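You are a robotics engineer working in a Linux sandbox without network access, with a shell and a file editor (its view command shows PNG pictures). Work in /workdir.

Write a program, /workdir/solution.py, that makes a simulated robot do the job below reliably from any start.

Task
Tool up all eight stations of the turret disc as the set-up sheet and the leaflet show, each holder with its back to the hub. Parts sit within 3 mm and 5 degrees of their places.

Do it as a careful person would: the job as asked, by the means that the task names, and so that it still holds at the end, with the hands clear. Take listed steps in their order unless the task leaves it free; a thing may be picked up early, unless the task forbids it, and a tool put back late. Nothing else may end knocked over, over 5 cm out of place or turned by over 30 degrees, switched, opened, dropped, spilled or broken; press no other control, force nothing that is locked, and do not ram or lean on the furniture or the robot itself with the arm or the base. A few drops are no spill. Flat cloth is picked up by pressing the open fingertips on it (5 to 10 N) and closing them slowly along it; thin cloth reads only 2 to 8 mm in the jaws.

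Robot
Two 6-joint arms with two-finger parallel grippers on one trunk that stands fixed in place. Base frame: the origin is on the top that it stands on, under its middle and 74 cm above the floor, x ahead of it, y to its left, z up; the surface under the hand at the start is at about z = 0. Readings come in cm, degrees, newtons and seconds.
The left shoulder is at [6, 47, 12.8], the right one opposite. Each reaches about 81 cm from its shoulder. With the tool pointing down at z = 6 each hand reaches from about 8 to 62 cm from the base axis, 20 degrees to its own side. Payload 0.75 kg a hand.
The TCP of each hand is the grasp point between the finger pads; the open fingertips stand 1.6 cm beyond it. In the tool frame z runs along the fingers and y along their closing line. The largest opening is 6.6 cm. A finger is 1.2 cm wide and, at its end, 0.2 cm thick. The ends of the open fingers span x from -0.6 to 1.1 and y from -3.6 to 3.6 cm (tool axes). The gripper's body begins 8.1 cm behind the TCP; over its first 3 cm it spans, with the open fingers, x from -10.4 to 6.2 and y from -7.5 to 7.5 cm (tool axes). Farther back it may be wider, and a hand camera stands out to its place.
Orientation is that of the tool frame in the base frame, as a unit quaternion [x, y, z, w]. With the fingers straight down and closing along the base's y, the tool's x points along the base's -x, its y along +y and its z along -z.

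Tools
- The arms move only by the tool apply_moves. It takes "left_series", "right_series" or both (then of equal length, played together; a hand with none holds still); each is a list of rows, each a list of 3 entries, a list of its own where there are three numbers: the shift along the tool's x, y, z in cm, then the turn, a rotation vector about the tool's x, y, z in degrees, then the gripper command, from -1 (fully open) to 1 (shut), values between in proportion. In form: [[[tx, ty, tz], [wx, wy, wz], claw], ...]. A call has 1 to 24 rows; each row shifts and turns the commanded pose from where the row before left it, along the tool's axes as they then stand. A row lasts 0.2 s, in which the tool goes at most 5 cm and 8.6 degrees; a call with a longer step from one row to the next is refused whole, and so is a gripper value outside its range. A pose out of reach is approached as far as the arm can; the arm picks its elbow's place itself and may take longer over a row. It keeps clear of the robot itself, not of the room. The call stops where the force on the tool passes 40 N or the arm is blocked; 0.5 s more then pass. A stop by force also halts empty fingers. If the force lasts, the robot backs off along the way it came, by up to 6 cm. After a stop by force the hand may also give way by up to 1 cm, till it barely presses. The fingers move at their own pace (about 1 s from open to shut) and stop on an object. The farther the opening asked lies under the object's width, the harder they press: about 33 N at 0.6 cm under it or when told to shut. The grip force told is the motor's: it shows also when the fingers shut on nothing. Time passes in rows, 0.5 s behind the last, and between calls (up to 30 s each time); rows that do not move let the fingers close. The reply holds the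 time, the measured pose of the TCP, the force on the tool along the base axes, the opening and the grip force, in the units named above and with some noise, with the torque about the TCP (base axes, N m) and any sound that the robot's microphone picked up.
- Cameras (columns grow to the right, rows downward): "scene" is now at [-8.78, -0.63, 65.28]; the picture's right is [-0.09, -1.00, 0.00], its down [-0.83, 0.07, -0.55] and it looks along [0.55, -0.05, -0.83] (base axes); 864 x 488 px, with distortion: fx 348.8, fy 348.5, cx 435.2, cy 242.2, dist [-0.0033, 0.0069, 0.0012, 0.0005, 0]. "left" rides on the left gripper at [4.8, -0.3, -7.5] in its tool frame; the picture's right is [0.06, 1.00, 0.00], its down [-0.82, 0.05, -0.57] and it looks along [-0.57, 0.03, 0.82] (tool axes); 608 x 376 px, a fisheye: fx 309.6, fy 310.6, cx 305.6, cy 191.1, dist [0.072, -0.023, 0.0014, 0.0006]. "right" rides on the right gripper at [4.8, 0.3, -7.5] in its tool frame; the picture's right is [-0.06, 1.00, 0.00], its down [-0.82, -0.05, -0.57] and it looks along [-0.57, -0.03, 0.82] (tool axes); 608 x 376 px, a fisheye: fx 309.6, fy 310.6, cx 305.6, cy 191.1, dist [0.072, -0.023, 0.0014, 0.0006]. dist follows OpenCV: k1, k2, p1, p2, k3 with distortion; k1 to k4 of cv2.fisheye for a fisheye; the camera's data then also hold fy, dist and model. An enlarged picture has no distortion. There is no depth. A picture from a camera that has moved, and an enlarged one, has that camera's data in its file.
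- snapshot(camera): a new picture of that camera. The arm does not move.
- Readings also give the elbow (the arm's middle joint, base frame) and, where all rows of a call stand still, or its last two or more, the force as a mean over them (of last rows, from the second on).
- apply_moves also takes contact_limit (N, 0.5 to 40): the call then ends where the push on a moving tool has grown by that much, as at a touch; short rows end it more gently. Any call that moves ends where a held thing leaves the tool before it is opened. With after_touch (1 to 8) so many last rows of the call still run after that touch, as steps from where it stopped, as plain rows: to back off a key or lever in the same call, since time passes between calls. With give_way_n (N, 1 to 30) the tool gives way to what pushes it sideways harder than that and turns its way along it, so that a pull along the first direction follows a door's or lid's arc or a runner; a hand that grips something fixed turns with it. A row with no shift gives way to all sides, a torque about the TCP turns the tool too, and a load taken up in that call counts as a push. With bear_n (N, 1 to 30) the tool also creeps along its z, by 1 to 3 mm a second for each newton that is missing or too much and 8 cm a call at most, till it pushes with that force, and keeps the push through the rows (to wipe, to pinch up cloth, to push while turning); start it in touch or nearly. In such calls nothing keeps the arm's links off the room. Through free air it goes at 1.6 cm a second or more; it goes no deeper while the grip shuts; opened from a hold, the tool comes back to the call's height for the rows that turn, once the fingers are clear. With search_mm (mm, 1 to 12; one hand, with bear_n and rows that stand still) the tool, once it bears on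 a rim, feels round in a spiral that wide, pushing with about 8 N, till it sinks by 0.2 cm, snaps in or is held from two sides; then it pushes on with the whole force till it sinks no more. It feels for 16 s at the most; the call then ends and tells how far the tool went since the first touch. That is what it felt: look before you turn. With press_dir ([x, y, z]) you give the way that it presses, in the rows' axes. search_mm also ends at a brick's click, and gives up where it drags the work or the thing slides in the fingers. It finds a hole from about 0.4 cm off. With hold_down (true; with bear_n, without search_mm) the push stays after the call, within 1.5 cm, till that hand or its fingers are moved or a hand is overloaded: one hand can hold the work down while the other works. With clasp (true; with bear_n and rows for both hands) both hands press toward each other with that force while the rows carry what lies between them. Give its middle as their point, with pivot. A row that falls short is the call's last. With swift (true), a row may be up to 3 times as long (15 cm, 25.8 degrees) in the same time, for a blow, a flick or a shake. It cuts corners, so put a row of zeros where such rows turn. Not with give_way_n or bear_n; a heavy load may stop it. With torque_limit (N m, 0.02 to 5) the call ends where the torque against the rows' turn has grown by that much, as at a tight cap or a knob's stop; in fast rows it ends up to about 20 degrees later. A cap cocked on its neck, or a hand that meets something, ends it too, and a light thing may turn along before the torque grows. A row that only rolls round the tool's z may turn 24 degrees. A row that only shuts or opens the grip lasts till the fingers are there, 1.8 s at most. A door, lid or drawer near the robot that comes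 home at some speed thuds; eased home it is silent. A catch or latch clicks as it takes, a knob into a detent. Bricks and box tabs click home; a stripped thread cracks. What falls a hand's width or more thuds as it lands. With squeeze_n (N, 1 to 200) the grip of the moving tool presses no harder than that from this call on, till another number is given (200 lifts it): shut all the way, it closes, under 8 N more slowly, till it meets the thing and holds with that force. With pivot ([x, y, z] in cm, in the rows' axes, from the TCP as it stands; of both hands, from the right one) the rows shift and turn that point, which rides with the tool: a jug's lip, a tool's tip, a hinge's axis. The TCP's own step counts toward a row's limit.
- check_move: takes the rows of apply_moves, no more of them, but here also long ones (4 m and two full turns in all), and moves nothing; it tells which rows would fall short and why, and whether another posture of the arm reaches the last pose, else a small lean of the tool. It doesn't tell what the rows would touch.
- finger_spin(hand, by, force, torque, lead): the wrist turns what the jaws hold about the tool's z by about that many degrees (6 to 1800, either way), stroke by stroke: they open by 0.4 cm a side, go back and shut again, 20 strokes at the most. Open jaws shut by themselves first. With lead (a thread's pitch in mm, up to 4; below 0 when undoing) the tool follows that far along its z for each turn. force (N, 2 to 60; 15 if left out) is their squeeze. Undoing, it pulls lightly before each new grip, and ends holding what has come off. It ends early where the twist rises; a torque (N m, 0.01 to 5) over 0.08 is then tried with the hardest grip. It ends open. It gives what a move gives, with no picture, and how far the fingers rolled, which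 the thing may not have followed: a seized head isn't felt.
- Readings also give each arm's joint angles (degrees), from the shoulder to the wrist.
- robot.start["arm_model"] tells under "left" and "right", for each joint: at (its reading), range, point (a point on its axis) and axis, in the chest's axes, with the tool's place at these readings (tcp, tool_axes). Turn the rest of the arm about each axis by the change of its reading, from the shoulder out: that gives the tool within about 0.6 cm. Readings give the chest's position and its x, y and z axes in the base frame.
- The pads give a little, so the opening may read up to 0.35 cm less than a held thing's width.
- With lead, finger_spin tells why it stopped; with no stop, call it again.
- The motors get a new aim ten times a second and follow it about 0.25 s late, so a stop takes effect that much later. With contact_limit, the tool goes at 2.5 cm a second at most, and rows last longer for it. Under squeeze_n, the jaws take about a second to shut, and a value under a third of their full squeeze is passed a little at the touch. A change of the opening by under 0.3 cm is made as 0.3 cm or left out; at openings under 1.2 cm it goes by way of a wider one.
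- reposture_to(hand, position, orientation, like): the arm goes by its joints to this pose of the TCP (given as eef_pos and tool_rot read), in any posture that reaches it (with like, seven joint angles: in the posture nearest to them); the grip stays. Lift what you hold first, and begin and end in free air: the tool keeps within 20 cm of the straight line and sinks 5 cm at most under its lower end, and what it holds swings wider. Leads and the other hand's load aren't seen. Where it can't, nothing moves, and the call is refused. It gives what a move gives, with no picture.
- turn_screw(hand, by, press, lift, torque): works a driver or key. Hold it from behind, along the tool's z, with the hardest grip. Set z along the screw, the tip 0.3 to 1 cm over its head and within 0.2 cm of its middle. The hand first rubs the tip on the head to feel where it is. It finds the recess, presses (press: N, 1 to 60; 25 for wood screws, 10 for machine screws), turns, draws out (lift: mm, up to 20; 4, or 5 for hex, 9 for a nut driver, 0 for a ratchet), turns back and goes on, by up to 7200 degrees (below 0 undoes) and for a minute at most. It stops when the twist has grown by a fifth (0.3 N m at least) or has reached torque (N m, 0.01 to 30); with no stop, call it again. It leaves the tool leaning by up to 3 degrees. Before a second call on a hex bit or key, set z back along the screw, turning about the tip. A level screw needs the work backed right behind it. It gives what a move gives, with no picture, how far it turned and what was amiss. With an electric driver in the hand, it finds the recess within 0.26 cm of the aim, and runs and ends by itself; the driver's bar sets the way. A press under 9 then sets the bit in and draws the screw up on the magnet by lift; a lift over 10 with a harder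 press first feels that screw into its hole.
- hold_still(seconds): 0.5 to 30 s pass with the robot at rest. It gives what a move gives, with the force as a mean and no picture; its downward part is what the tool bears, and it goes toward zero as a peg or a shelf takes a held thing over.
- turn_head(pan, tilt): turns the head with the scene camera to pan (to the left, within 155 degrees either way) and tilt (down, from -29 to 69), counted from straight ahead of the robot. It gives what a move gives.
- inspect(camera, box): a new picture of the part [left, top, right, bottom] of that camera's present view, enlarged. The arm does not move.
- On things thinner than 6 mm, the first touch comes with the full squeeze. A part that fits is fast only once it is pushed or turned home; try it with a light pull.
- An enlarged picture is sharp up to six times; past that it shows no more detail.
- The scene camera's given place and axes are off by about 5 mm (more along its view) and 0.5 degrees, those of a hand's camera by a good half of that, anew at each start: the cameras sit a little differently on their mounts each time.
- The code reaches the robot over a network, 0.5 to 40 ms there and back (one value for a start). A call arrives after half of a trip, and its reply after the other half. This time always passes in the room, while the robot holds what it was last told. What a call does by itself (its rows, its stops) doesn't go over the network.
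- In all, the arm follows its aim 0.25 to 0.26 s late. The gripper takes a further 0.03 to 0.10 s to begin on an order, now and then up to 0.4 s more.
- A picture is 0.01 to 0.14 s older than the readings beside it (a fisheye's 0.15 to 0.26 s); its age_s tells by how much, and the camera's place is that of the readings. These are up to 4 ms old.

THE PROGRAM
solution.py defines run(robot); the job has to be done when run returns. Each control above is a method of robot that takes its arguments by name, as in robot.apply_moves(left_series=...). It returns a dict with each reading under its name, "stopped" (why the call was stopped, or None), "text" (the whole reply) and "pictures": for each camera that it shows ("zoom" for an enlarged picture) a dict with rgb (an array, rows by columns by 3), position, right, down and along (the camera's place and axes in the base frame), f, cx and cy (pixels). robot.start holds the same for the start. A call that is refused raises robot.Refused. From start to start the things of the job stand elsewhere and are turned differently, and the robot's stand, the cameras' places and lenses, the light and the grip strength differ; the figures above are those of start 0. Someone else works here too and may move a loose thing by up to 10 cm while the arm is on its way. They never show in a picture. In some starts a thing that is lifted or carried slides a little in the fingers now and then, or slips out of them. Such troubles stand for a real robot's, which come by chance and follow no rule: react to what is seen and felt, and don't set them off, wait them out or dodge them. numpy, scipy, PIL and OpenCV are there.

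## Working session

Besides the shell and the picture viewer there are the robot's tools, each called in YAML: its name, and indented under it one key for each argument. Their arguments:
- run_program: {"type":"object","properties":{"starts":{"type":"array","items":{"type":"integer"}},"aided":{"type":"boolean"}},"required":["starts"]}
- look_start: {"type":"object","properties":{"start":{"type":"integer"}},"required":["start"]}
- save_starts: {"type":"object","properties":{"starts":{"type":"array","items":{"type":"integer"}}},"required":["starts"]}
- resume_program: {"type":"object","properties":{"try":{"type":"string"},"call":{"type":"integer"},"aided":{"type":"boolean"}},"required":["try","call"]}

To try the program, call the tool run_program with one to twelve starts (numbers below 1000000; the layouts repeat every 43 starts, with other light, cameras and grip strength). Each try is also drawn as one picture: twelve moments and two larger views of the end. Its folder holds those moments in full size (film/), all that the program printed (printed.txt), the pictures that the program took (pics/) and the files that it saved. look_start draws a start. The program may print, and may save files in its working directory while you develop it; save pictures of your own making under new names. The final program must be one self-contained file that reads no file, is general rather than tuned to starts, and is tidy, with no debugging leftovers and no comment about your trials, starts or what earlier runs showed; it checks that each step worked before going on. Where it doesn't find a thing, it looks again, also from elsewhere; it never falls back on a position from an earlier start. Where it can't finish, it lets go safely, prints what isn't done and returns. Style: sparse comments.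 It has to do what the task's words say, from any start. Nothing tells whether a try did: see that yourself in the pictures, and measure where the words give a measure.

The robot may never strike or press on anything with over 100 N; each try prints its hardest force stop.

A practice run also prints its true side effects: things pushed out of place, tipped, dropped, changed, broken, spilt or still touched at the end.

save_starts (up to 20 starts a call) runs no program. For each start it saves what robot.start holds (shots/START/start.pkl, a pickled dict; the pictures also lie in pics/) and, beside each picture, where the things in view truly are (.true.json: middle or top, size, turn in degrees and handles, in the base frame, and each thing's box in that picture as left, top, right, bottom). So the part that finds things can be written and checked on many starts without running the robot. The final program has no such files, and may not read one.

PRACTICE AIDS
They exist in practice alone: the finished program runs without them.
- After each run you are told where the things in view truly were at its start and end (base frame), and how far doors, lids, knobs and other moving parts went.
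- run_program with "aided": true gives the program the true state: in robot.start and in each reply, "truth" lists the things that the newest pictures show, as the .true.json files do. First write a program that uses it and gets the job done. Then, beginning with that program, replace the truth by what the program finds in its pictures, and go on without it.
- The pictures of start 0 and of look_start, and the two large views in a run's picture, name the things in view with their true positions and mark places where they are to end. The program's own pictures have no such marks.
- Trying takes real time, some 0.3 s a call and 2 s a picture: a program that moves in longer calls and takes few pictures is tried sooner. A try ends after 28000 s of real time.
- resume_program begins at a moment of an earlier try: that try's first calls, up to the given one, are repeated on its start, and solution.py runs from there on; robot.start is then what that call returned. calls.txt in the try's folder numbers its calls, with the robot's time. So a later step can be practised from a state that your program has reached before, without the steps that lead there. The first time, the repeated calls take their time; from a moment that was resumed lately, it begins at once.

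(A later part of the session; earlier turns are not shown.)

```bash
cd /workdir && cat src/h_job.py src/z_run.py
```

```text
# ---------------------------------------------------------------- handling the parts

HOLE_SEARCH = [(0, 0), (0, 0), (0.17, 0), (-0.17, 0), (0, 0.17), (0, -0.17), (0.33, 0), (-0.33, 0)]
GOOD_SCORE = 0.55


def slips(part, T, degrees):
    """Poses that a held part may have taken: turned about the closing line, and about its shank if held by that."""
    tool = T @ part.arm.grip
    spins = np.arange(-24, 25, 8) if part.kind.is_by_shank(part.arm.width) else [0]
    return [guess for spun in T @ pose(rz(rad(spins)))
            for guess in turned(spun, tool[:3, 3], tool[:3, 1], range(-degrees, degrees + 1, 4))]


def misfit(T, place):
    """How far a part at T is from that place, in cm and in degrees."""
    off = untwist(inv(place) @ T)
    return norm(off[:3]), deg(norm(off[3:]))


class Hands:
    """Picks parts up, passes them on and puts them into holes, each time by a close look."""

    def __init__(self, cell):
        self.cell = cell

    def go(self, arm, T):
        q = arm.solve(T)
        if np.isnan(q[0]) or not self.cell.travel(arm, q):
            arm.failed.append(q)
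            raise Trouble(f"the {arm.name} arm finds no way")

    def see_loose(self, view, part, T):
        """The pose of a part that should lie at about T; None if the view doesn't show it."""
        kind, centre = part.kind, move(T, part.shape.mid)
        for span, degrees in ((1.2, 8), (3, 32)):
            guesses = [guess for alike in kind.lookalikes
                       for guess in turned(T @ alike, centre, Z, range(-degrees, degrees + 1, 8))]
            fit = refit(view, kind.shape, T, guesses, grid(span, span, 0.15), [0.4, 0.4, 0.25, 0.04, 0.04, 0.1],
                        self.cell.scene([part]))
            if fit.score > GOOD_SCORE or kind.is_drill and fit.score > kind.least_score:
                break
        worth = Finder(self.cell, [view], [part]).rated(kind, fit.T).worth
        dbg("  see loose", round(fit.score, 2), fit.count, round(worth, 1), dbg.delta(T, fit.T), dbg.true_near(centre))
        dbg.draw("loose", view, (kind.shape, fit.T))
        return fit.T if fit.score > kind.least_score and worth > 2 else None

    def see_offered(self, view, part, T):
        """The pose of a part that the other hand holds at about T; None if the view doesn't show it."""
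        offsets = grid(1.5, 1.5, 0.15) @ view.T[:3, :3].T
        fit = refit(view, part.shape, T, slips(part, T, 8), offsets, [0.4] * 3 + [0.08] * 3, [])
        dbg("  see offered", round(fit.score, 2), fit.count, dbg.delta(T, fit.T), dbg.true_near(move(T, part.shape.mid)))
        dbg.draw("offered", view, (part.shape, fit.T))
        return fit.T if fit.score > part.kind.least_score else None

    def see_held(self, part):
        """Measures how the part sits in the fingers, where it can slide and turn. False if that stays in doubt."""
        arm, kind, tool = part.arm, part.kind, part.arm.tool()
        T = part.T = tool @ inv(arm.grip)
        if arm.gap < 0.6:
            arm.load = part.arm = None
            part.lose()
            raise Trouble(f"the {kind.name} has slipped out of the {arm.name} hand")
        view = self.cell.look(arm, part.centre, part.shape.radius + 1.5)
        offsets = np.vstack([grid(1.2, 1.2, 0.15) + y * Z for y in (-0.2, 0, 0.2)]) @ tool[:3, [0, 2, 1]].T
        arm.in_doubt = True
        overturned = [T @ alike for alike in kind.lookalikes if alike[2, 2] < 0]
        tilt, rounds = 0.12, [slips(part, T, 32), slips(part, T, 128) + overturned]
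        if kind.is_drill:  # its tilt hardly shows from its own hand, so it counts as unchanged
            tilt, rounds = 0.015, [[T]]
        spread = [0.3, 0.1, 0.3, 0.04, tilt, 0.04]
        for guesses in rounds:
            fit = refit(view, kind.shape, T, guesses, offsets, spread, self.cell.scene(), tool)
            dbg("  see held", round(fit.score, 2), fit.count, dbg.delta(inv(tool) @ T, inv(tool) @ fit.T), round(deg(np.arccos(fit.T[2, 2])), 1), dbg.true_near(move(fit.T, part.shape.mid)))
            if_still, if_moved = (0.35, 0.3 + 1.5 / (fit.count + 1) ** 0.5) if kind.is_drill else (0.42, 0.53)
            if fit.score > (if_still if apart(kind.shape, fit.T, T) < 0.7 else if_moved):
                part.T, arm.in_doubt = fit.T, False
                if fit.score > GOOD_SCORE:
                    break
        dbg.draw("held", view, (part.shape, fit.T))
        arm.grip = inv(part.T) @ tool
        return not arm.in_doubt

    def see_place(self, view, goal, place, part):
        """The place as this view shows it, which takes out what is left of the arm's errors there."""
        things, frame = [t for t in self.cell.scene() if isinstance(t, Part)] + [part], shift(place[:3, 3])
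        fixture = min((self.cell.fixed[name] for name in FIXTURES), key=lambda t: norm((t.T - place)[:2, 3]))
        fit = refit(view, fixture.shape, fixture.T, [fixture.T], grid(0.6, 0.6, 0.15), [0.25] * 3 + [0.012] * 3,
                    things, frame)
        seen = fit.T @ inv(fixture.T) if fit.score > 0.25 else pose()
        dbg("  see place", round(fit.score, 2), fit.count, dbg.delta(place, seen @ place))
        dbg.draw("place", view, (fixture.shape, fit.T), (part.shape, part.T))
        for host in self.cell.stacks.get(goal.station, []):
            if host is not part:
                fit = Fit([view], host.shape, seen @ host.T, [0.1, 0.1, 0.08, 0.008, 0.008, 0.04],
                          [t for t in things if t is not host], frame, (9, 6, 4, 3))
                dbg("  see host", round(fit.score, 2), fit.count, dbg.delta(seen @ place, fit.T @ inv(host.T) @ place))
                dbg.draw("host", view, (host.shape, fit.T), (part.shape, part.T))
                if fit.score > 0.25:
                    seen = shift(move(fit.T @ inv(host.T), place[:3, 3]) - move(seen, place[:3, 3])) @ seen
        return seen @ place

    def take(self, part, hold):
        """Closes the hold's hand on the part. False where it lies so differently that the plan is void."""
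        arm, giver = hold.arm, part.arm
        grip = hold.grip @ hold.skew
        planned = hold.T @ grip
        self.go(arm, planned @ part.kind.backed(grip))
        arm.jaws(hold.opening)
        view = self.cell.look(arm, move(hold.T, part.shape.mid), part.shape.radius + 1.5)
        T = (self.see_offered if giver else self.see_loose)(view, part, hold.T)
        if not giver:
            if T is None:
                part.lose()
                raise Trouble(f"the {part.kind.name} is not where it was")
            part.T = T
            if np.greater(misfit(T @ grip, planned), (1, 9)).any():
                return False
        arm.failed.append(arm.solve(planned))
        if T is None or np.greater(misfit(T @ grip, planned), (1.8, 10)).any():
            return False
        tool = T @ grip
        q = arm.solve(tool)
        if np.isnan(q[0]) or not arm.allowed([q]):
            return False
        arm.glide(tool, -tool[:3, 2], (*np.arange(part.kind.stroke(grip) - 0.9, 3.2, -1.6), 2.6, 1.4, 0.5, 0))
        d = untwist(inv(tool) @ arm.tool())
        arm.jaws(0)
        dbg("  grip", round(hold.width, 2), arm.gap, d[:3], deg(d[3:]), dbg.delta(tool, arm.tool()), arm.force)
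        if not -0.55 < arm.gap - hold.width < 0.45:
            self.let_go(arm, hold.opening, part.kind.stroke(grip))
            if not giver:
                part.lose()
            raise Trouble(f"the {arm.name} hand missed the {part.kind.name}")
        arm.load, arm.grip, arm.width = part, hold.grip @ twist(d * [1, 0, 1, 0, 1, 0]), arm.gap
        part.arm, part.losses = arm, 0
        arm.failed.pop()
        return True

    def let_go(self, arm, opening, stroke=None):
        stroke, arm.load = stroke or arm.load.kind.stroke(arm.grip), None
        arm.relax()
        arm.jaws(opening)
        T = arm.tool()
        for back in (1.5, stroke):
            arm.line(T @ shift(-back * Z), speed=1.5, free=back == stroke)
        arm.sync()

    def pick(self, part, hold, way_out):
        arm = hold.arm
        self.cell.park(self.cell.other(arm))
        if self.take(part, hold):
            start = arm.tool()
            if part.T[2, 2] > 0.9 and way_out[2] > 0.99 * LIFT:
                arm.slide(shift(part.kind.depth * Z) @ start, Z, part.T[:3, 3])
            arm.line(shift(way_out) @ start, free=False)
            self.see_held(part)

    def pass_on(self, part, meeting):
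        giver, taker = part.arm, meeting.hold.arm
        self.cell.park(taker)
        self.go(giver, giver.tool(meeting.q))
        giver.line(giver.tool(meeting.q))
        giver.relax()
        as_planned = self.see_held(part) and np.less(misfit(part.T, meeting.hold.T), (1, 10)).all()
        if as_planned and self.take(part, meeting.hold._replace(T=part.T)):
            taker.relax()
            self.let_go(giver, giver.width + NARROW)
            self.cell.park(giver)
            self.see_held(part)

    def put(self, part, goal):
        """Puts the part into the best of the goal's places, unless it has shifted too far in the fingers.

        False if it does not go in.
        """
        arm, depth, sunk = part.arm, part.kind.depth, 0
        self.cell.park(self.cell.other(arm))
        place = goal.best_for(arm)[1]
        # From the shoulder's side: stretched out and loaded, that joint can sink but hardly rise.
        away = Z + 0.35 * unit((arm.shoulder - place[:3, 3]) * [1, 1, 0])
        self.go(arm, shift(depth * Z + HOVER * away) @ place @ arm.grip)
        for aside in HOLE_SEARCH:
            if not self.see_held(part) or goal.as_held(arm, place[None])[0] == np.inf:
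                return True
            view = self.cell.look(arm, place[:3, 3] + 2 * Z, 9)
            seen = self.see_place(view, goal, place, part)
            across = unit(view.T[:3, 0] * [1, 1, 0])
            seen = shift(aside[0] * np.cross(Z, across) + aside[1] * across) @ seen
            seated, tip = seen @ arm.grip, move(inv(arm.grip), -depth * Z)
            for steps in ((1, 0.65, 0.3, 0), (0.6, 0.3, 0), (0.6, 0.3, 0)):
                if norm(arm.glide(shift((depth + 0.2) * Z) @ seated, away, steps, tip)[:2]) < 0.09:
                    break
            left = arm.slide(shift(-0.2 * Z) @ seated, -Z, seen[:3, 3]) - 0.2
            dbg("  push", aside, round(left, 2))
            sunk += left < 0.5
            if left < 0.5 and (self.is_in_hole(part, goal, place) if self.see_held(part) else sunk > 1):
                break
            arm.slide(shift((depth + 0.3) * Z) @ seated, Z, seen[:3, 3])
            arm.line(shift(depth * Z + HOVER * away) @ seated, free=False)
        else:
            arm.failed.append(arm.solve(place @ arm.grip))
            return False
        part.arm, part.T = None, place
        self.let_go(arm, arm.width + NARROW)
        self.check_seat(arm, part, goal, place)
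        return True

    def is_in_hole(self, part, goal, place):
        """Whether the held part went down its hole with the hand, and did not just give way in the fingers."""
        view = self.cell.look(part.arm, place[:3, 3] + 2 * Z, 9)
        off, tilt = misfit(part.T, self.see_place(view, goal, place, part))
        dbg("  in hole", round(off, 2), round(tilt, 1))
        return off < 0.7 and tilt < 9

    def check_seat(self, arm, part, goal, place):
        """Makes sure that the part, let go, sits at its place; only then it counts as seated."""
        views = []
        for _ in range(3):
            view = self.cell.look_closely(arm, part, views) if views else self.cell.look(arm, place[:3, 3] + 2 * Z, 9)
            views.append(view)
            seen = self.see_place(view, goal, place, part)
            fit = refit(view, part.shape, seen, [seen], np.outer(np.arange(0, 3, 0.1), Z),
                        [0.06, 0.06, 0.3, 0.015, 0.015, 0.1], self.cell.scene([part]), seen)
            dbg("  seat", round(fit.score, 2), fit.count, dbg.delta(seen, fit.T), dbg.true_near(part.centre))
            dbg.draw("seat", view, (part.shape, fit.T))
            if fit.score > part.kind.least_score and np.less(misfit(fit.T, seen), (0.27, 4.5)).all():
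                part.T = place
                if goal.station:
                    part.station = goal.station
                    self.cell.stacks[goal.station].append(part)
                return
        part.T = place @ inv(seen) @ fit.T
        if fit.score < part.kind.least_score:
            part.lose()
        raise Trouble(f"the {part.kind.name} does not sit in its place")

    def lay_down(self, part, spot, over):
        """Lowers the part from over the spot until it bears on the table, and lets it go; it has to be found anew."""
        arm = part.arm
        for _ in range(20):
            left = (arm.tool() - spot)[2, 3]
            arm.line(shift(max(left - 1, 0) * Z) @ spot, free=False)
            if (arm.tool() - spot)[2, 3] > left - 0.4:
                break
        part.arm, part.T = None, arm.tool() @ inv(arm.grip)
        part.lose()
        self.let_go(arm, arm.width + WIDE, max(APPROACH, (over - arm.tool())[2, 3]))


# ---------------------------------------------------------------- the job

class Job:
    def __init__(self, robot):
        self.cell = Cell(robot)
        self.planner, self.hands = Planner(self.cell), Hands(self.cell)
        self.trouble = None

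    def find(self, views, centre, spans):
        """Returns those of the lost parts that the views show."""
        lost = [part for part in self.cell.parts if part.T is None]
        for match in Finder(self.cell, views).parts([part.kind for part in lost], centre, spans):
            part = min((p for p in lost if p.kind is match.kind and p.T is None),
                       key=lambda p: norm(p.last_seen - match.T[:3, 3]))
            part.T = match.T
            dbg("found", match.kind.name, round(match.worth), dbg.describe(match.kind, match.T))
        dbg.dump("setup" if len(lost) == 13 else f"find{dbg.pics}", self.cell, views)
        return [part for part in lost if part.T is not None]

    def study(self, part):
        """Settles from close views how a part lies that may have fallen."""
        cell, views = self.cell, []
        for arm in cell.arms:
            if cell.fixed[arm.name + " stand"].distance([part.centre], 10)[0] < part.shape.radius + 1:
                cell.find_stand_anew(arm)
        arm = min(cell.arms, key=lambda arm: norm(arm.shoulder - part.centre))
        cell.ready_to_look(arm)
        with contextlib.suppress(Trouble):
            for _ in range(3):
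                views.append(cell.look_closely(arm, part, views))
        dbg.dump(f"study{dbg.pics}", cell, views, cell.parts.index(part))
        if len(views) > 1:
            match = Finder(cell, views, [part]).match_anyhow(part.kind, part.centre)
            dbg("studied", part.kind.name, len(views), round(match.worth), dbg.describe(part.kind, match.T), dbg.true_near(part.centre))
            if match.worth > SURE:
                part.T = match.T

    def search(self, centre, spans):
        """Takes new views of that part of the table and looks for the lost parts in them."""
        cell, views = self.cell, []
        spots = cell.table_spots()
        spots = spots[(np.abs(spots - centre)[:, :2] <= spans).all(1)]
        cell.unknown = [Thing(block(-spans[0], spans[0], -spans[1], spans[1], 0, 8), shift(centre * [1, 1, 0]))]
        try:
            for arm in cell.arms:
                own = spots[:, 1] * arm.side >= 0
                if own.sum() > len(spots) / 4:
                    cell.ready_to_look(arm)
                    cell.survey(arm, spots[own] if own.mean() < 0.75 else spots, views)
        finally:
            cell.unknown = []
        for part in self.find(views, centre, spans) if views else []:
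            if not (part.kind.is_drill and part.T[2, 2] > 0.99):
                self.study(part)

    def find_lost(self, kind):
        """Looks for lost parts where they were last seen; then all over the table, if one of that kind is missing."""
        for part in self.cell.parts:
            if part.T is None and part.last_seen.any():
                self.search(part.last_seen, (14, 14))
                part.last_seen = np.zeros(3)
        if any(part.T is None and part.kind is kind for part in self.cell.parts):
            for arm in self.cell.arms:
                self.cell.find_stand_anew(arm)
            self.search(*self.cell.table_area())

    def lacking(self, kind, numbers):
        return [number for number in numbers if not any(part.kind is kind for part in self.cell.stacks[number])]

    def next_step(self):
        """The kind of part that is due, and the stations that still lack one."""
        steps = [(kind, self.lacking(kind, numbers)) for kind, numbers in STEPS]
        return next((step for step in steps if step[1]), None)

    def set_aside(self, part, unless_seen=False):
        """Lays the held part on the bare table, unless a look there settles how it sits in the fingers."""
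        spot, over = self.planner.bare_spot(part.arm)
        self.hands.go(part.arm, over)
        if not (unless_seen and self.hands.see_held(part)):
            self.hands.lay_down(part, spot, over)
            raise Trouble(f"the {part.kind.name} had to be laid down")

    def bring(self, part, goal):
        """Plans anew after each pick and each pass, until the part is in one of the goal's places."""
        for turn_number in range(10):
            if part.arm and part.arm.in_doubt:
                self.set_aside(part, unless_seen=True)
            holds = self.planner.picks(part)
            plan = self.planner.plan(part, holds, goal)
            dbg("PLAN", part.kind.name, goal.station, dbg.describe(part.kind, part.T), dbg.plan(plan))
            if not holds:
                part.lose()
                raise Trouble(f"no hand can take the {part.kind.name} where it lies")
            if not part.arm:
                self.hands.pick(part, plan.first or holds[0], self.planner.way_out(part))
            elif plan.first is None or turn_number == 9:
                self.set_aside(part)
            elif plan.meeting:
                self.hands.pass_on(part, plan.meeting)
            elif not self.hands.put(part, plan.goal):
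                self.set_aside(part)
            elif plan.goal is goal and not part.arm:
                return
        raise Trouble(f"the {part.kind.name} did not get to its place")

    def deliver(self, kind, numbers):
        parts = [part for part in self.cell.parts if part.kind is kind and not part.station and part.T is not None]
        if not parts:
            raise Trouble(f"no {kind.name} was found")
        part, number = self.planner.choose(parts, {number: self.cell.seat(number) for number in numbers})
        self.bring(part, Goal(self.cell, part, self.cell.seat(number), number))

    def stow_hemmed_in(self):
        """Puts parts that lie too near the disc into the racks while the hands can still get at them."""
        for part in self.cell.parts:
            if part.T is not None and not part.station and not part.stowed and self.planner.hemmed_in(part):
                part.stowed = True
                self.bring(part, self.planner.parking(part))

    def recover(self):
        """Takes stock after a trouble, and gets the hands into free air."""
        for arm in sorted(self.cell.arms, key=lambda arm: bool(arm.load and arm.load.arm is arm)):
            with contextlib.suppress(*SETBACKS):
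                arm.relax()
                if arm.load and arm.load.arm is not arm:
                    self.hands.let_go(arm, arm.width + NARROW)
                elif arm.load:
                    arm.jaws(0)
                    arm.width = arm.gap
                    self.hands.see_held(arm.load)
            with contextlib.suppress(*SETBACKS):
                self.cell.back_off(arm)

    def attempt(self, action, times):
        """Repeats the action after a trouble, so many times at the most."""
        for _ in range(times):
            try:
                action()
                return True
            except SETBACKS as trouble:
                dbg("TROUBLE", trouble, "" if isinstance(trouble, Trouble) else __import__("traceback").format_exc())
                self.trouble = trouble
                self.recover()
        return False

    def set_up(self):
        self.find(self.cell.set_up(), *self.cell.table_area())

    def step(self):
        kind, numbers = self.next_step()
        for part in self.cell.parts:
            if part.arm and part.kind is not kind:
                self.bring(part, self.planner.parking(part))
        if not any(part.arm for part in self.cell.parts):
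            self.find_lost(kind)
            self.stow_hemmed_in()
        self.deliver(kind, numbers)

    def clear_hands(self):
        for arm in self.cell.arms:
            if arm.load:
                self.set_aside(arm.load)
        for arm in self.cell.arms:
            self.cell.park(arm)

    def run(self):
        going = self.attempt(self.set_up, 3)
        while going and self.next_step():
            going = self.attempt(self.step, 8)
        outcome = "All eight stations are tooled up." if going else f"Stopped because {self.trouble}."
        self.attempt(self.clear_hands, 3)
        for kind, numbers in STEPS:
            for number in self.lacking(kind, numbers):
                print(f"Not done: the {kind.name} of station {number}.")
        print(outcome)


def run(robot):
    cv2.setNumThreads(1)
    Job(robot).run()
```

```bash
cd /workdir && for r in 303 305; do echo "=== $r"; tmp/lg 041_start$r 'INJECT\|TROUBLE\|found\|studied\|see loose\|PLAN\|STOP' 170 | tail -42; done
```

```text
=== 303
[596 c356 p80] PLAN BLK 1 at [11.2 1.6 13.6], ln 67, yaw 57 cost 1.9 right
[622 c381 p85] PLAN BLK 4 at [5.7 11.2 1.5], ln 90, yaw -121 cost 11.2 left w4.4 lean30 c5.1 > right w3.6 lean84 c0.6
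[644 c389 p86] see loose 0.69 208 33.7 d[-0.07 -0.23 0.38][0.3 -0.4 -0.3] true black [6.1, 11.0, 1.8] y-122.0 t90
[654 c398 p87] PLAN BLK 4 at [5.4 10.4 6.5], ln 91, yaw -115 cost 6.0 left > right w3.6 lean86 c0.7
[656 c400 p87] INJECT BLK [9.5 4.6 9.5]
[657 c401 p87] TROUBLE let go on purpose 
[691 c434 p95] found BLK 37 at [7.6 7.1 1.8], ln 90, yaw -100
[734 c448 p98] studied BLK 3 31 at [7.7 7.1 1.9], ln 90, yaw -100 true black [8.0, 7.2, 1.8] y-100.0 t90
[734 c448 p98] PLAN BLK 4 at [7.7 7.1 1.9], ln 90, yaw -100 cost 11.5 left w4.4 lean30 c5.5 > right w3.6 lean84 c0.6
[769 c452 p99] see loose 0.71 212 34.4 d[-0.13 -0.07 -0.04][0.3 -0.5 -0.2] true black [8.0, 7.2, 1.8] y-100.0 t90
[781 c463 p100] INJECT BLK [15.3 11.5 12.1]
[783 c464 p100] TROUBLE let go on purpose 
[805 c492 p108] found BLK 40 at [7.3 6. 1.6], ln 89, yaw -108
[832 c502 p111] studied BLK 3 34 at [7.4 6. 1.9], ln 90, yaw -108 true black [7.6, 6.1, 1.8] y-108.0 t90
[832 c502 p111] PLAN BLK 4 at [7.4 6. 1.9], ln 90, yaw -108 cost 12.6 left w1.6 lean45 c6.9 > right w3.6 lean54 c0.3
[873 c507 p112] see loose 0.62 129 0 d[-0.33 -0.22 0.05][0. 0.5 0.] true black [7.6, 6.1, 1.8] y-108.0 t90
[873 c507 p112] TROUBLE the BLK is not where it was 
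[954 c586 p134] found BLK 41 at [7.1 6.1 1.5], ln 89, yaw -108
[1003 c599 p137] studied BLK 3 41 at [7.3 6.2 1.8], ln 89, yaw -108 true black [7.6, 6.1, 1.8] y-108.0 t90
[1003 c599 p137] PLAN BLK 4 at [7.3 6.2 1.8], ln 89, yaw -108 cost 12.7 left w1.6 lean44 c7.1 > right w3.6 lean54 c0.3
[1040 c604 p138] see loose 0.62 128 0 d[-0.26 -0.43 0.03][-0.3 0.3 -0.7] true black [7.6, 6.1, 1.8] y-108.0 t90
[1040 c604 p138] TROUBLE the BLK is not where it was 
[1060 c628 p144] found BLK 33 at [7.3 6.3 1.9], ln 90, yaw -108
[1084 c639 p147] studied BLK 3 32 at [7.4 6.2 2.], ln 89, yaw -107 true black [7.6, 6.1, 1.8] y-108.0 t90
[1084 c639 p147] PLAN BLK 4 at [7.4 6.2 2.], ln 89, yaw -107 cost 12.4 left w1.6 lean45 c6.8 > right w3.6 lean54 c0.3
[1122 c644 p148] see loose 0.62 138 0 d[-0.25 -0.48 -0.08][-0.1 -0.2 -1.] true black [7.6, 6.1, 1.8] y-108.0 t90
[1122 c644 p148] TROUBLE the BLK is not where it was 
[1211 c724 p170] found BLK 31 at [7.3 6.1 1.8], ln 90, yaw -108
[1259 c737 p173] studied BLK 3 33 at [7.4 6. 1.9], ln 89, yaw -109 true black [7.6, 6.1, 1.8] y-108.0 t90
[1259 c737 p173] PLAN BLK 4 at [7.4 6. 1.9], ln 89, yaw -109 cost 12.5 left w1.6 lean45 c6.8 > right w3.6 lean54 c0.3
[1301 c743 p174] see loose 0.62 132 0 d[-0.28 -0.25 -0.02][-0.3 -0.2 0.6] true black [7.6, 6.1, 1.8] y-108.0 t90
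[1301 c743 p174] TROUBLE the BLK is not where it was 
[1329 c773 p182] found BLK 41 at [7.3 6.3 1.6], ln 90, yaw -107
[1353 c783 p185] studied BLK 3 36 at [7.4 6.2 1.9], ln 89, yaw -108 true black [7.6, 6.1, 1.8] y-108.0 t90
[1353 c783 p185] PLAN BLK 4 at [7.4 6.2 1.9], ln 89, yaw -108 cost 12.6 left w1.6 lean45 c6.9 > right w3.6 lean54 c0.3
[1391 c788 p186] see loose 0.62 138 0 d[-0.27 -0.46 -0.][-0.4 0.1 -0.6] true black [7.6, 6.1, 1.8] y-108.0 t90
[1391 c788 p186] TROUBLE the BLK is not where it was 
[1480 c868 p208] found BLK 34 at [7.2 6.1 1.7], ln 89, yaw -107
[1526 c880 p211] studied BLK 3 37 at [7.3 6. 1.9], ln 91, yaw -107 true black [7.6, 6.1, 1.8] y-108.0 t90
[1526 c880 p211] PLAN BLK 4 at [7.3 6. 1.9], ln 91, yaw -107 cost 13.9 left w1.6 lean45 c8.2 > right w3.6 lean54 c0.3
[1566 c885 p212] see loose 0.62 136 0 d[-0.21 -0.29 0.05][0.5 1.4 -0.5] true black [7.6, 6.1, 1.8] y-108.0 t90
[1566 c885 p212] TROUBLE the BLK is not where it was 
=== 305
[827 c625 p125] PLAN red stopper 3 at [43.9 -34.3 2.4], ln 1, yaw -0 cost 1.7 right w3.0 lean1 c0.6
[856 c630 p126] see loose 0.72 92 16.7 d[-0.05 0.1 0.01][0.4 -0.2 0.] true red s [44.0, -33.8, 2.4] y-51.0 t0
[870 c643 p127] PLAN red stopper 3 at [43.8 -34.2 7.], ln 1, yaw -180 cost 0.6 right
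[896 c668 p132] PLAN red stopper 7 at [20.8 -12.5 1.3], ln 76, yaw 108 cost 10.8 right w3.0 lean29 c4.9 > left w3.0 lean68 c0.5
[909 c672 p133] see loose 0.68 101 17.0 d[0.08 -0.01 0.02][0.4 -0.2 0.1] true red s [20.7, -12.3, 1.3] y-21.0 t77
[921 c683 p134] INJECT red stopper [16. -20. 7.6]
[922 c684 p134] TROUBLE let go on purpose 
[936 c703 p139] found red stopper 30 at [1.6 -15.6 1.5], ln 88, yaw -68
[950 c713 p142] studied red stopper 3 28 at [1.6 -15.7 1.4], ln 88, yaw -69 true red s [1.6, -15.6, 1.5] y23.0 t90
[950 c713 p142] PLAN red stopper 7 at [1.6 -15.7 1.4], ln 88, yaw -69 cost 14.5 right w3.0 lean45 c3.6 > left w1.6 lean78 c0.5
[972 c717 p143] see loose 0.67 105 17.3 d[-0.02 0.05 -0.02][1.9 0.8 0.1] true red s [1.6, -15.6, 1.5] y23.0 t90
[978 c723 p143] TROUBLE something is in the way of the right hand 
[982 c726 p143] PLAN red stopper 7 at [1.6 -15.7 1.4], ln 90, yaw -158 cost 9.2 right w3.0 lean45 c5.0
[993 c731 p144] see loose 0.62 132 19.2 d[0.07 0.03 0.05][-0.1 -0.1 0.2] true red s [1.6, -15.6, 1.5] y23.0 t90
[1005 c742 p145] INJECT red stopper [4. -21.9 5.1]
[1006 c743 p145] TROUBLE let go on purpose 
[1017 c759 p149] found red stopper 27 at [5.3 -25.6 1.3], ln 78, yaw -178
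[1029 c769 p152] studied red stopper 3 27 at [5.3 -25.6 1.2], ln 77, yaw 131 true red s [5.3, -25.4, 1.3] y32.0 t76
[1029 c769 p152] PLAN red stopper 7 at [5.3 -25.6 1.2], ln 77, yaw 131 cost 8.0 right w3.0 lean28 c2.1 > left w3.0 lean69 c0.6
[1044 c773 p153] see loose 0.7 128 21.1 d[-0.02 0.01 -0.04][0.4 0.5 -0.9] true red s [5.3, -25.4, 1.3] y32.0 t76
[1053 c782 p154] PLAN red stopper 7 at [5.1 -25.6 5.8], ln 77, yaw 28 cost 6.1 right > left w3.0 lean72 c0.7
[1055 c784 p154] INJECT red stopper [8.1 -9.9 12.2]
[1056 c785 p154] TROUBLE let go on purpose 
[1072 c807 p160] found red stopper 32 at [2.3 -12. 1.2], ln 76, yaw -107
[1087 c818 p163] studied red stopper 3 27 at [2.4 -12. 1.2], ln 75, yaw 10 true red s [2.3, -11.9, 1.3] y15.0 t76
[1087 c818 p163] PLAN red stopper 7 at [2.4 -12. 1.2], ln 75, yaw 10 cost 9.2 right w3.0 lean34 c5.0
[1104 c822 p164] see loose 0.65 132 20.4 d[0.04 0.11 0.07][0.7 0.1 -1.5] true red s [2.3, -11.9, 1.3] y15.0 t76
[1127 c841 p166] STOP right [67.9 -11.6 145.3 -0.2 44.2 115.6] time_s: 1126.9
[1127 c841 p166] TROUBLE the right arm stopped: stopped in row 4 (right hand): the force on the tool passed its limit at 42 N (the readings are from after the stop); the 
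[1147 c860 p168] TROUBLE the red stopper had to be laid down 
[1162 c881 p174] found red stopper 30 at [13.9 -25.5 1.3], ln 76, yaw -22
[1176 c891 p177] studied red stopper 3 30 at [13.9 -25.5 1.1], ln 76, yaw -57 true red s [13.9, -25.3, 1.3] y39.0 t77
[1176 c891 p177] PLAN red stopper 7 at [13.9 -25.5 1.1], ln 76, yaw -57 cost 6.3 right w3.0 lean33 c2.1
[1193 c895 p178] see loose 0.63 133 19.6 d[0.06 0.1 0.09][-0.1 -0. 0.2] true red s [13.9, -25.3, 1.3] y39.0 t77
[1203 c904 p179] PLAN red stopper 7 at [13.8 -25.3 5.8], ln 76, yaw -163 cost 2.8 right
[1206 c906 p179] INJECT red stopper [22.1 -11.3 16.]
[1207 c907 p179] TROUBLE let go on purpose 
[1226 c932 p186] found red stopper 7 at [32. -0.7 8.6], ln 84, yaw -165
[1240 c942 p189] studied red stopper 3 2 at [32.3 -0.7 7.9], ln 68, yaw -97 true red s [32.0, -9.4, 6.4] y128.0 t0
[1240 c942 p189] PLAN red stopper 7 at [32. -0.7 8.6], ln 84, yaw -165 cost 12.9 left w3.0 lean11 c6.6
[1275 c949 p190] see loose 0.23 108 1.9 d[-0.02 0.3 -0.][-0.3 0.2 1.1] true red s [32.0, -9.4, 6.4] y128.0 t0
[1275 c949 p190] TROUBLE the red stopper is not where it was 
```

```bash
cd /workdir && for r in 305; do echo "=== $r"; tmp/lg 041_start$r 'INJECT\|TROUBLE\|found\|studied\|see loose\|PLAN\|STOP' 170 | tail -5; tail -12 runs/041_start$r/log.txt | cut -c1-200; cat runs/041_start$r/printed.txt | tail -12; done; for r in 311 317; do echo "=== $r"; tmp/lg 041_start$r 'INJECT\|TROUBLE\|found\|studied\|see loose\|PLAN\|STOP' 150 | tail -26; done
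```

```text
=== 305
[1226 c932 p186] found red stopper 7 at [32. -0.7 8.6], ln 84, yaw -165
[1240 c942 p189] studied red stopper 3 2 at [32.3 -0.7 7.9], ln 68, yaw -97 true red s [32.0, -9.4, 6.4] y128.0 t0
[1240 c942 p189] PLAN red stopper 7 at [32. -0.7 8.6], ln 84, yaw -165 cost 12.9 left w3.0 lean11 c6.6
[1275 c949 p190] see loose 0.23 108 1.9 d[-0.02 0.3 -0.][-0.3 0.2 1.1] true red s [32.0, -9.4, 6.4] y128.0 t0
[1275 c949 p190] TROUBLE the red stopper is not where it was 
[1240 c942 p189] PLAN red stopper 7 at [32.  -0.7  8.6], leaning 84, turned -165 cost 12.9 left w3.0 lean11 c6.6
[1268 c944 p189]       NOTE apply_moves stops so far: 1, the hardest at 42 N
[1274 c946 p189]       NOTE apply_moves stops so far: 1, the hardest at 42 N
[1274 c947 p189]       NOTE apply_moves stops so far: 1, the hardest at 42 N
[1275 c948 p189]       NOTE apply_moves stops so far: 1, the hardest at 42 N
[1275 c949 p190]   see loose 0.23 108 1.9 d[-0.02  0.3  -0.  ][-0.3  0.2  1.1] true red s [32.0, -9.4, 6.4] y128.0 t0
[1275 c949 p190] TROUBLE the red stopper is not where it was 
[1276 c950 p190]       NOTE apply_moves stops so far: 1, the hardest at 42 N
[1277 c951 p190]       NOTE apply_moves stops so far: 1, the hardest at 42 N
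[1283 c953 p190]       NOTE apply_moves stops so far: 1, the hardest at 42 N
[1283 c954 p190]       NOTE apply_moves stops so far: 1, the hardest at 42 N
[1283 c954 p190] end: wall 2776 cpu 356 MB 273
Not done: the red stopper of station 7.
Not done: the brass sleeve of station 2.
Not done: the brass sleeve of station 8.
Not done: the gold drill of station 2.
Not done: the reamer of station 8.
Not done: the black drill of station 5.
Stopped because the red stopper is not where it was.
=== 311
[2262 c1461 p298] PLAN brass sleeve 8 at [36.1 18.1 1.2], ln 83, yaw -167 NONE
[2262 c1461 p298] TROUBLE no hand can take the brass sleeve where it lies 
[2354 c1539 p320] found brass sleeve 24 at [36.1 18.1 1.2], ln 84, yaw -167
[2369 c1551 p323] studied brass sleeve 3 26 at [36.1 18.1 1.2], ln 83, yaw -168 true brass [36.2, 17.3, 1.2] y-76.0 t82
[2369 c1551 p323] PLAN brass sleeve 8 at [36.1 18.1 1.2], ln 83, yaw -168 NONE
[2369 c1551 p323] TROUBLE no hand can take the brass sleeve where it lies 
[2405 c1581 p332] found brass sleeve 21 at [36.1 18.1 1.2], ln 84, yaw -167
[2417 c1591 p335] studied brass sleeve 3 27 at [36.2 18.1 1.3], ln 83, yaw -167 true brass [36.2, 17.3, 1.2] y-76.0 t82
[2417 c1591 p335] PLAN brass sleeve 8 at [36.2 18.1 1.3], ln 83, yaw -167 NONE
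[2417 c1591 p335] TROUBLE no hand can take the brass sleeve where it lies 
[2516 c1670 p357] found brass sleeve 22 at [36.1 18.1 1.2], ln 84, yaw -167
[2533 c1682 p360] studied brass sleeve 3 24 at [36.1 18.1 1.2], ln 83, yaw -167 true brass [36.2, 17.3, 1.2] y-76.0 t82
[2533 c1682 p360] PLAN brass sleeve 8 at [36.1 18.1 1.2], ln 83, yaw -167 NONE
[2533 c1682 p360] TROUBLE no hand can take the brass sleeve where it lies 
[2570 c1712 p369] found brass sleeve 22 at [36.1 18.2 1.2], ln 84, yaw -167
[2581 c1722 p372] studied brass sleeve 3 28 at [36.1 18.1 1.2], ln 83, yaw -168 true brass [36.2, 17.3, 1.2] y-76.0 t82
[2581 c1722 p372] PLAN brass sleeve 8 at [36.1 18.1 1.2], ln 83, yaw -168 NONE
[2581 c1722 p372] TROUBLE no hand can take the brass sleeve where it lies 
[2680 c1800 p394] found brass sleeve 15 at [36.1 18.1 1.2], ln 84, yaw -167
[2702 c1813 p397] studied brass sleeve 3 21 at [36.1 18.1 1.1], ln 84, yaw -168 true brass [36.2, 17.3, 1.2] y-76.0 t82
[2702 c1813 p397] PLAN brass sleeve 8 at [36.1 18.1 1.1], ln 84, yaw -168 NONE
[2702 c1813 p397] TROUBLE no hand can take the brass sleeve where it lies 
[2736 c1840 p405] found brass sleeve 22 at [36. 18.1 1.3], ln 79, yaw -111
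[2749 c1850 p408] studied brass sleeve 3 26 at [36.1 18.1 1.2], ln 83, yaw -168 true brass [36.2, 17.3, 1.2] y-76.0 t82
[2749 c1850 p408] PLAN brass sleeve 8 at [36.1 18.1 1.2], ln 83, yaw -168 NONE
[2749 c1850 p408] TROUBLE no hand can take the brass sleeve where it lies 
=== 317
[1222 c867 p171] TROUBLE no hand can take the red stopper where it lies 
[1337 c948 p193] found gold drill 7 at [25.3 -23.6 4.3], ln 0, yaw 0
[1337 c948 p193] found red stopper 23 at [40. -1.9 1.4], ln 77, yaw -137
[1353 c958 p196] studied red stopper 3 20 at [39.9 -1.9 1.2], ln 76, yaw -136 true red s [40.1, -2.3, 1.3] y4.0 t76
[1353 c958 p196] PLAN red stopper 3 at [39.9 -1.9 1.2], ln 76, yaw -136 NONE
[1353 c958 p196] TROUBLE no hand can take the red stopper where it lies 
[1417 c997 p206] found red stopper 19 at [39.9 -1.9 1.8], ln 87, yaw -76
[1436 c1007 p209] studied red stopper 3 19 at [39.9 -2. 1.2], ln 77, yaw -161 true red s [40.1, -2.3, 1.3] y4.0 t76
[1436 c1007 p209] PLAN red stopper 3 at [39.9 -2. 1.2], ln 77, yaw -161 NONE
[1436 c1007 p209] TROUBLE no hand can take the red stopper where it lies 
[1546 c1088 p231] found red stopper 14 at [39.9 -1.8 1.7], ln 86, yaw -71
[1564 c1100 p234] studied red stopper 3 23 at [39.9 -1.9 1.1], ln 75, yaw 179 true red s [40.1, -2.3, 1.3] y4.0 t76
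[1564 c1100 p234] PLAN red stopper 3 at [39.9 -1.9 1.1], ln 75, yaw 179 NONE
[1564 c1100 p234] TROUBLE no hand can take the red stopper where it lies 
[1624 c1136 p243] found red stopper 19 at [39.8 -1.9 1.6], ln 78, yaw -162
[1644 c1147 p246] studied red stopper 3 26 at [39.9 -1.9 1.2], ln 77, yaw -162 true red s [40.1, -2.3, 1.3] y4.0 t76
[1644 c1147 p246] PLAN red stopper 3 at [39.9 -1.9 1.2], ln 77, yaw -162 NONE
[1644 c1147 p246] TROUBLE no hand can take the red stopper where it lies 
[1747 c1228 p268] found red stopper 23 at [39.8 -2.1 1.8], ln 78, yaw -164
[1766 c1239 p271] studied red stopper 3 25 at [39.9 -1.9 1.2], ln 77, yaw 162 true red s [40.1, -2.3, 1.3] y4.0 t76
[1766 c1239 p271] PLAN red stopper 3 at [39.9 -1.9 1.2], ln 77, yaw 162 NONE
[1766 c1239 p271] TROUBLE no hand can take the red stopper where it lies 
[1828 c1280 p282] found red stopper 20 at [40. -2.2 1.7], ln 77, yaw 164
[1848 c1291 p285] studied red stopper 3 18 at [40. -2. 1.4], ln 76, yaw -31 true red s [40.1, -2.3, 1.3] y4.0 t76
[1848 c1291 p285] PLAN red stopper 3 at [40. -2. 1.4], ln 76, yaw -31 NONE
[1848 c1291 p285] TROUBLE no hand can take the red stopper where it lies 
```

```bash
cd /workdir && tmp/lg 041_start315 'INJECT\|TROUBLE\|found\|studied\|PLAN' 150 | tail -70 | head -56
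```

```text
[370 c267 p54] TROUBLE the right arm stopped: stopped in row 3 (right hand): the force on the tool passed its limit at 51 N (the readings are from aft
[374 c272 p55] PLAN BLK 4 at [38.8 -13.6 9.8], ln 14, yaw -64 cost 10.1 right > left w3.0 lean95 c0.5
[389 c280 p57] PLAN BLK 4 at [41.7 -49.5 10.], ln 40, yaw -136 cost 10.3 right > left w3.0 lean68 c0.6
[423 c306 p60] PLAN BLK 4 at [15.7 -6.7 17.], ln 67, yaw -125 cost 4.3 left > right w3.6 lean18 c0.6
[470 c335 p63] PLAN BLK 4 at [16.9 -5.7 16.9], ln 18, yaw -135 cost 0.1 right
[500 c362 p68] PLAN BLK 6 at [12.9 26. 1.9], ln 89, yaw -68 cost 6.1 left w3.0 lean30 c1.3 > right w3.6 lean30 c0.6
[521 c377 p70] PLAN BLK 6 at [13.1 26.2 6.3], ln 91, yaw -68 cost 4.9 left > right w3.6 lean30 c0.6
[525 c379 p70] INJECT BLK [8.9 7.9 17.7]
[526 c380 p70] TROUBLE let go on purpose 
[543 c399 p74] found BLK 43 at [12.9 10.7 1.7], ln 90, yaw -70
[561 c409 p77] studied BLK 3 38 at [12.9 10.7 1.8], ln 90, yaw -69 true black [12.5, 10.4, 1.8] y-69.0 t90
[561 c409 p77] PLAN BLK 6 at [12.9 10.7 1.8], ln 90, yaw -69 cost 7.1 left w4.4 lean30 c2.2 > right w3.6 lean58 c0.6
[606 c422 p79] PLAN BLK 6 at [12.8 10.7 6.2], ln 90, yaw -70 cost 4.9 left > right w3.6 lean58 c0.5
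[641 c449 p82] PLAN BLK 6 at [20. 5.6 14.9], ln 79, yaw 23 cost 0.5 right
[671 c479 p87] PLAN SLV 8 at [45.7 9. 3.5], ln 0, yaw 166 cost 2.8 left w4.5 lean15 c1.4
[714 c500 p89] PLAN SLV 8 at [45.8 9. 7.9], ln 1, yaw 166 cost 1.9 left
[741 c527 p94] PLAN SLV 5 at [9.6 32.7 3.2], ln 0, yaw -117 cost 5.9 left w4.5 lean45 c2.5
[768 c544 p96] PLAN SLV 5 at [9.7 32.7 7.8], ln 0, yaw -118 cost 2.5 left
[772 c546 p96] INJECT SLV [25.3 13.5 11.9]
[773 c547 p96] TROUBLE let go on purpose 
[881 c643 p123] found SLV 17 at [4.8 9.2 2.2], ln 90, yaw -79
[927 c656 p126] studied SLV 3 25 at [5. 9.4 2.1], ln 90, yaw -72 true silve [4.6, 8.9, 2.2] y23.0 t90
[927 c656 p126] PLAN SLV 5 at [30.4 28.9 4.], ln 1, yaw -91 cost 5.0 left w4.5 lean44 c1.1
[976 c673 p128] PLAN SLV 5 at [30.3 29.1 8.6], ln 0, yaw -90 cost 3.2 left
[978 c675 p128] INJECT SLV [35.5 20.6 12.5]
[979 c676 p128] TROUBLE let go on purpose 
[992 c692 p132] found SLV 35 at [33. 22.3 6.], ln 90, yaw 35
[1012 c702 p135] studied SLV 3 47 at [33.1 22.3 5.9], ln 90, yaw 79 true silve [32.7, 22.3, 5.8] y-67.0 t90
[1012 c702 p135] PLAN SLV 5 at [33.1 22.3 5.9], ln 90, yaw 79 cost 5.6 left w3.6 lean45 c0.5 > right w4.5 lean81 c0.6
[1057 c715 p137] PLAN SLV 5 at [32.9 22.2 10.3], ln 90, yaw -176 cost 5.2 left > right w4.5 lean81 c0.6
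[1060 c717 p137] INJECT SLV [19.7 4.2 18.5]
[1062 c718 p137] TROUBLE let go on purpose 
[1197 c828 p167] found SLV 16 at [-1.3 32.6 3.2], ln 180, yaw -69
[1231 c840 p170] studied SLV 3 20 at [-1.1 32.6 3.4], ln 179, yaw -69 true silve [-1.8, 32.2, 3.3] y-69.0 t180
[1231 c840 p170] PLAN SLV 2 at [-1.1 32.6 3.4], ln 179, yaw -69 cost 8.1 left w1.6 lean45 c4.6 > right w3.6 lean73 c0.4
[1275 c853 p172] PLAN SLV 2 at [-1.2 32.9 7.7], ln 179, yaw -69 cost 3.6 left > right w3.6 lean73 c0.4
[1282 c858 p173] PLAN SLV 2 at [17.5 3.2 17.5], ln 87, yaw -3 cost 3.9 left > right w3.6 lean90 c0.6
[1313 c883 p176] PLAN SLV 2 at [19.6 6.1 20.2], ln 95, yaw -12 cost 0.4 right
[1339 c908 p181] PLAN SLV 5 at [5. 9.4 2.1], ln 90, yaw -72 cost 10.5 left w1.6 lean45 c5.9 > right w3.6 lean20 c0.6
[1372 c927 p183] INJECT SLV [27.9 20.4 21.]
[1373 c928 p183] TROUBLE let go on purpose 
[1387 c944 p187] found SLV 20 at [18.1 6.7 1.7], ln 91, yaw -128
[1404 c954 p190] studied SLV 3 24 at [18.3 7. 1.8], ln 90, yaw -127 true silve [17.9, 6.6, 1.8] y-127.0 t90
[1404 c954 p190] PLAN SLV 5 at [18.3 7. 1.8], ln 90, yaw -127 cost 8.3 left w4.5 lean0 c1.4 > right w3.6 lean84 c0.5
[1450 c967 p192] PLAN SLV 5 at [18.3 6.8 6.2], ln 90, yaw -127 cost 6.7 left > right w3.6 lean22 c0.7
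[1482 c992 p195] PLAN SLV 5 at [18.4 -2.9 17.5], ln 22, yaw 166 cost 2.5 right
[1508 c1016 p200] PLAN red stopper 7 at [13.6 -11.1 2.2], ln 0, yaw -0 cost 2.6 right w3.0 lean15 c1.1
[1533 c1033 p202] PLAN red stopper 7 at [13.7 -11.2 6.8], ln 1, yaw 30 cost 1.0 right
[1562 c1063 p207] PLAN red stopper 3 at [9.9 -21.7 1.4], ln 87, yaw -21 cost 7.3 right w3.0 lean30 c4.5
[1603 c1091 p210] TROUBLE the red stopper had to be laid down 
[1616 c1109 p215] found red stopper 23 at [40.3 -51.7 1.4], ln 90, yaw -135
[1631 c1119 p218] studied red stopper 3 19 at [40.4 -51.6 1.7], ln 89, yaw 37 true red s [40.3, -51.8, 1.5] y41.0 t90
[1631 c1119 p218] PLAN red stopper 3 at [40.4 -51.6 1.7], ln 89, yaw 37 cost 3.6 right w3.0 lean44 c1.0
[1657 c1132 p220] PLAN red stopper 3 at [40.5 -51.5 6.3], ln 90, yaw -140 cost 2.4 right
[1660 c1134 p220] INJECT red stopper [26. -52.3 25.9]
[1661 c1135 p220] TROUBLE let go on purpose 
```

```bash
cd /workdir && tmp/lg 041_start315 'INJECT\|TROUBLE\|found\|studied\|PLAN\|STOP\|see \|glide\|slide\|push\|grip' 190 | sed -n '14,110p' | grep -v "see place\|glide" | head -64
```

```text
[158 c120 p34] PLAN BLK 1 at [30.3 18.1 3.8], ln 1, yaw -90 cost 2.6 left w3.6 lean1 c0.9
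[194 c124 p35] see loose 0.69 166 29.5 d[-0.01 -0.03 -0.19][0.2 0.6 -0.1] true black [30.0, 18.0, 3.6] y-90.0 t0
[202 c131 p35] grip 3.56 3.56 [0.04 -0. -0.08] [-0.2 -0.08 0.23] d[0.01 0.01 0.03][-0.2 -0.1 -0.2] [-1.7 0.8 4.4 -0.22 -0.29 -0.08]
[203 c132 p35] slide 0 1 [0. -0.09 -2.18] [-0.06 0.38 0.05] [-0.2 0. -10.1]
[204 c133 p35] slide 0 1 [0.1 -0.02 -1.59] [0.1 0.21 0.23] [0.5 0.5 -9.7]
[205 c134 p35] slide 0 1 [0.03 0.03 -1.01] [0.1 0.03 0.25] [1.1 -0.1 -10.1]
[206 c135 p35] slide 0 1 [0.06 -0. -0.28] [0.28 0.18 0.13] [0.5 -0.4 -10.3]
[207 c136 p35] slide 0 1 [0.02 -0.01 -0.11] [0.27 0.02 -0.19] [5.2 -5.7 -7.8]
[208 c137 p35] slide 4 1 [-0.12 -0.05 0.14] [-0.12 0.25 -0.01] [4.3 -4.8 -8.5]
[210 c139 p36] see held 0.66 137 d[0.02 -0.02 -0.05][-0.2 -0.6 -0.2] 0.7 true black [30.0, 18.0, 8.2] y-90.0 t0
[210 c139 p36] PLAN BLK 1 at [30.3 18. 8.2], ln 1, yaw -91 cost 1.7 left
[214 c142 p37] see held 0.69 137 d[-0. 0.01 0.01][-0.5 -1.2 -0.1] 1.3 true black [20.2, -4.6, 11.6] y180.0 t1
[226 c154 p38] slide 0 1 [-0.04 0.01 2.38] [0.28 -0.08 -0.1] [6.1 -20.5 -2.1]
[228 c155 p38] slide 0 1 [-0.03 -0. 1.81] [0.04 0.04 0.2] [4.8 -17. -1.6]
[229 c156 p38] slide 0 1 [-0.04 -0.01 1.18] [-0.08 0.15 0.28] [5.4 -17. -2.5]
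[230 c157 p38] slide 0 1 [-0.03 -0.01 0.47] [-0.08 0.04 0.24] [0.1 -0.9 0.3]
[231 c158 p38] slide 0 1 [-0.01 -0.01 0.11] [-0.19 0.04 0.21] [0.9 -3.2 3.6]
[232 c159 p38] slide 0 1 [-0.01 -0.02 0.11] [-0.19 0.04 0.1] [-6.2 15.5 -2.8]
[233 c160 p38] slide 4 1 [0. -0.02 0.1] [-0.19 0.04 0.1] [-4.1 9.6 3.3]
[233 c160 p38] push (0, 0) -0.1
[233 c161 p39] see held 0.68 121 d[-0.05 -0.02 0.02][0.6 0.2 0.1] 0.6 true black [20.6, -5.0, 7.0] y180.0 t0
[239 c168 p41] PLAN BLK 4 at [47.4 21.6 1.4], ln 42, yaw -5 cost 5.2 left w3.6 lean18 c0.1 > right w1.2 lean53 c0.3
[248 c172 p42] see loose 0.72 175 36.5 d[-0.11 0.02 -0.11][0.2 0.1 -1.] true black [46.9, 21.6, 1.3] y-6.0 t42
[255 c179 p42] grip 3.56 3.56 [-0.1 0. 0.01] [0.03 -0.13 -0.14] d[-0. -0.04 -0.14][-0.2 0. -0.] [0.6 -1.2 5.5 0.08 -0.11 0.02]
[257 c181 p43] see held 0.68 132 d[-0.04 0.01 -0.18][0.2 -0.4 -0.2] 42.7 true black [47.0, 21.6, 5.8] y-6.0 t42
[257 c181 p43] PLAN BLK 4 at [47.3 21.5 5.8], ln 43, yaw -6 cost 5.2 left > right w1.2 lean54 c0.3
[272 c188 p44] see held 0.76 128 d[0.17 -0.02 0.6][-0.2 2.9 0.3] 46.9 true black [15.4, -0.2, 14.3] y-106.0 t47
[277 c192 p45] see offered 0.71 142 d[-0.11 -0.06 0.][0.9 -0.6 -1.3] true black [15.5, -0.2, 14.5] y-106.0 t47
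[284 c199 p45] grip 1.17 1.19 [-0.04 -0.01 0.01] [-0.15 -0.22 0.08] d[0.02 0.05 0.01][0. 0.1 -0.3] [-2.7 -6.5 0.3 0.02 0.11 0.1]
[297 c209 p46] see held 0.71 71 d[0.01 -0.01 -0.06][0.4 0.7 0.4] 46.6 true black [15.4, -0.2, 14.6] y-106.0 t47
[297 c209 p46] PLAN BLK 4 at [15.5 -0. 14.3], ln 47, yaw -107 cost 0.3 right
[302 c212 p47] see held 0.68 66 d[0.43 0.02 0.35][0.1 7.8 -0.5] 7.8 true black [40.1, -13.8, 11.5] y-44.0 t8
[313 c224 p48] slide 0 1 [0.33 -0.23 3.09] [0.59 -0.23 -0.5] [6.9 2.9 8.3]
[314 c225 p48] slide 0 1 [0.42 -0.3 2.99] [0.63 -0.38 -0.64] [3.9 0.3 9.]
[316 c226 p48] slide 4 1 [0.39 -0.43 2.88] [0.21 -0.02 -0.94] [3.4 0.1 7.5]
[317 c227 p48] slide 8 1 [0.24 -0.42 1.62] [-0.94 0.62 -0.96] [3.9 1.3 3.3]
[320 c228 p48] slide 4 5 [0.22 -0.41 1.54] [0.12 -0.02 -0.79] [9.1 4.6 1.9]
[322 c229 p48] slide 8 5 [0.32 -0.38 1.43] [0.11 -0.17 -0.56] [-6.1 -7.1 8.5]
[324 c230 p48] slide 12 5 [0.29 -0.4 1.09] [-0.02 -0.11 -0.66] [-4.9 -4.3 10.4]
[327 c231 p48] slide 12 5 [0.24 -0.4 0.41] [-0.35 0.27 -0.6] [-5.9 -5.6 7.8]
[329 c232 p48] slide 8 5 [0.27 -0.37 0.3] [0.07 -0.07 -0.37] [-7.5 -7.1 9.6]
[329 c232 p48] push (0, 0) 0.1
[329 c233 p49] see held 0.68 54 d[-0.99 0. -1.7][0.4 -11.4 -0.2] 11.0 true black [40.3, -13.4, 8.8] y-46.0 t11
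[330 c235 p50] slide 0 1 [-0.42 0.18 -2.74] [-0.2 0.31 0.12] [2.1 3.8 -12.1]
[332 c236 p50] slide 0 1 [-0.51 0.16 -2.7] [-0.64 0.42 -0.27] [-4.4 1.3 -19.6]
[334 c237 p50] slide 4 5 [-0.43 0.21 -2.69] [-0.1 0.66 -0.09] [12.1 11.6 -7.6]
[335 c238 p50] slide 8 1 [-0.46 0.25 -2.63] [-0.1 0.66 -0.09] [-2.8 1.3 -21.9]
[337 c239 p50] STOP right [35.1 31.1 71.8 18.9 85. -101.] time_s: 337.0
[337 c239 p50] TROUBLE the right arm stopped: stopped in row 6 (right hand): the force on the tool passed its limit at 47 N (the readings are from after the stop); the commanded pose is now 
[340 c243 p51] see held 0.72 45 d[0.86 0.21 1.07][-0.1 15.2 -0.3] 5.1 true black [39.8, -13.0, 8.9] y-49.0 t5
[341 c244 p51] STOP right [35.5 31.2 71.1 17.9 85.6 -99.2] time_s: 341.1
[341 c244 p51] PLAN BLK 4 at [39.7 -13.2 9.1], ln 5, yaw -46 cost 10.1 right > left w3.0 lean94 c0.5
[346 c246 p51] STOP right [32.9 27.4 79.6 25.7 78.9 -91.8] time_s: 345.7
[346 c246 p51] TROUBLE the right arm stopped: stopped in row 5 (right hand): the force on the tool passed its limit at 40 N (the readings are from after the stop); the commanded pose is now 
[348 c250 p52] see held 0.69 47 d[0.65 -0.01 -0.][-0.4 6.5 -0.2] 7.5 true black [39.6, -13.2, 9.0] y-60.0 t5
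[350 c251 p52] STOP right [33.8 27.6 78.3 23.6 80.1 -91.] time_s: 349.8
[350 c251 p52] PLAN BLK 4 at [39.5 -13.4 9.1], ln 8, yaw -60 cost 10.1 right > left w3.0 lean95 c0.5
```

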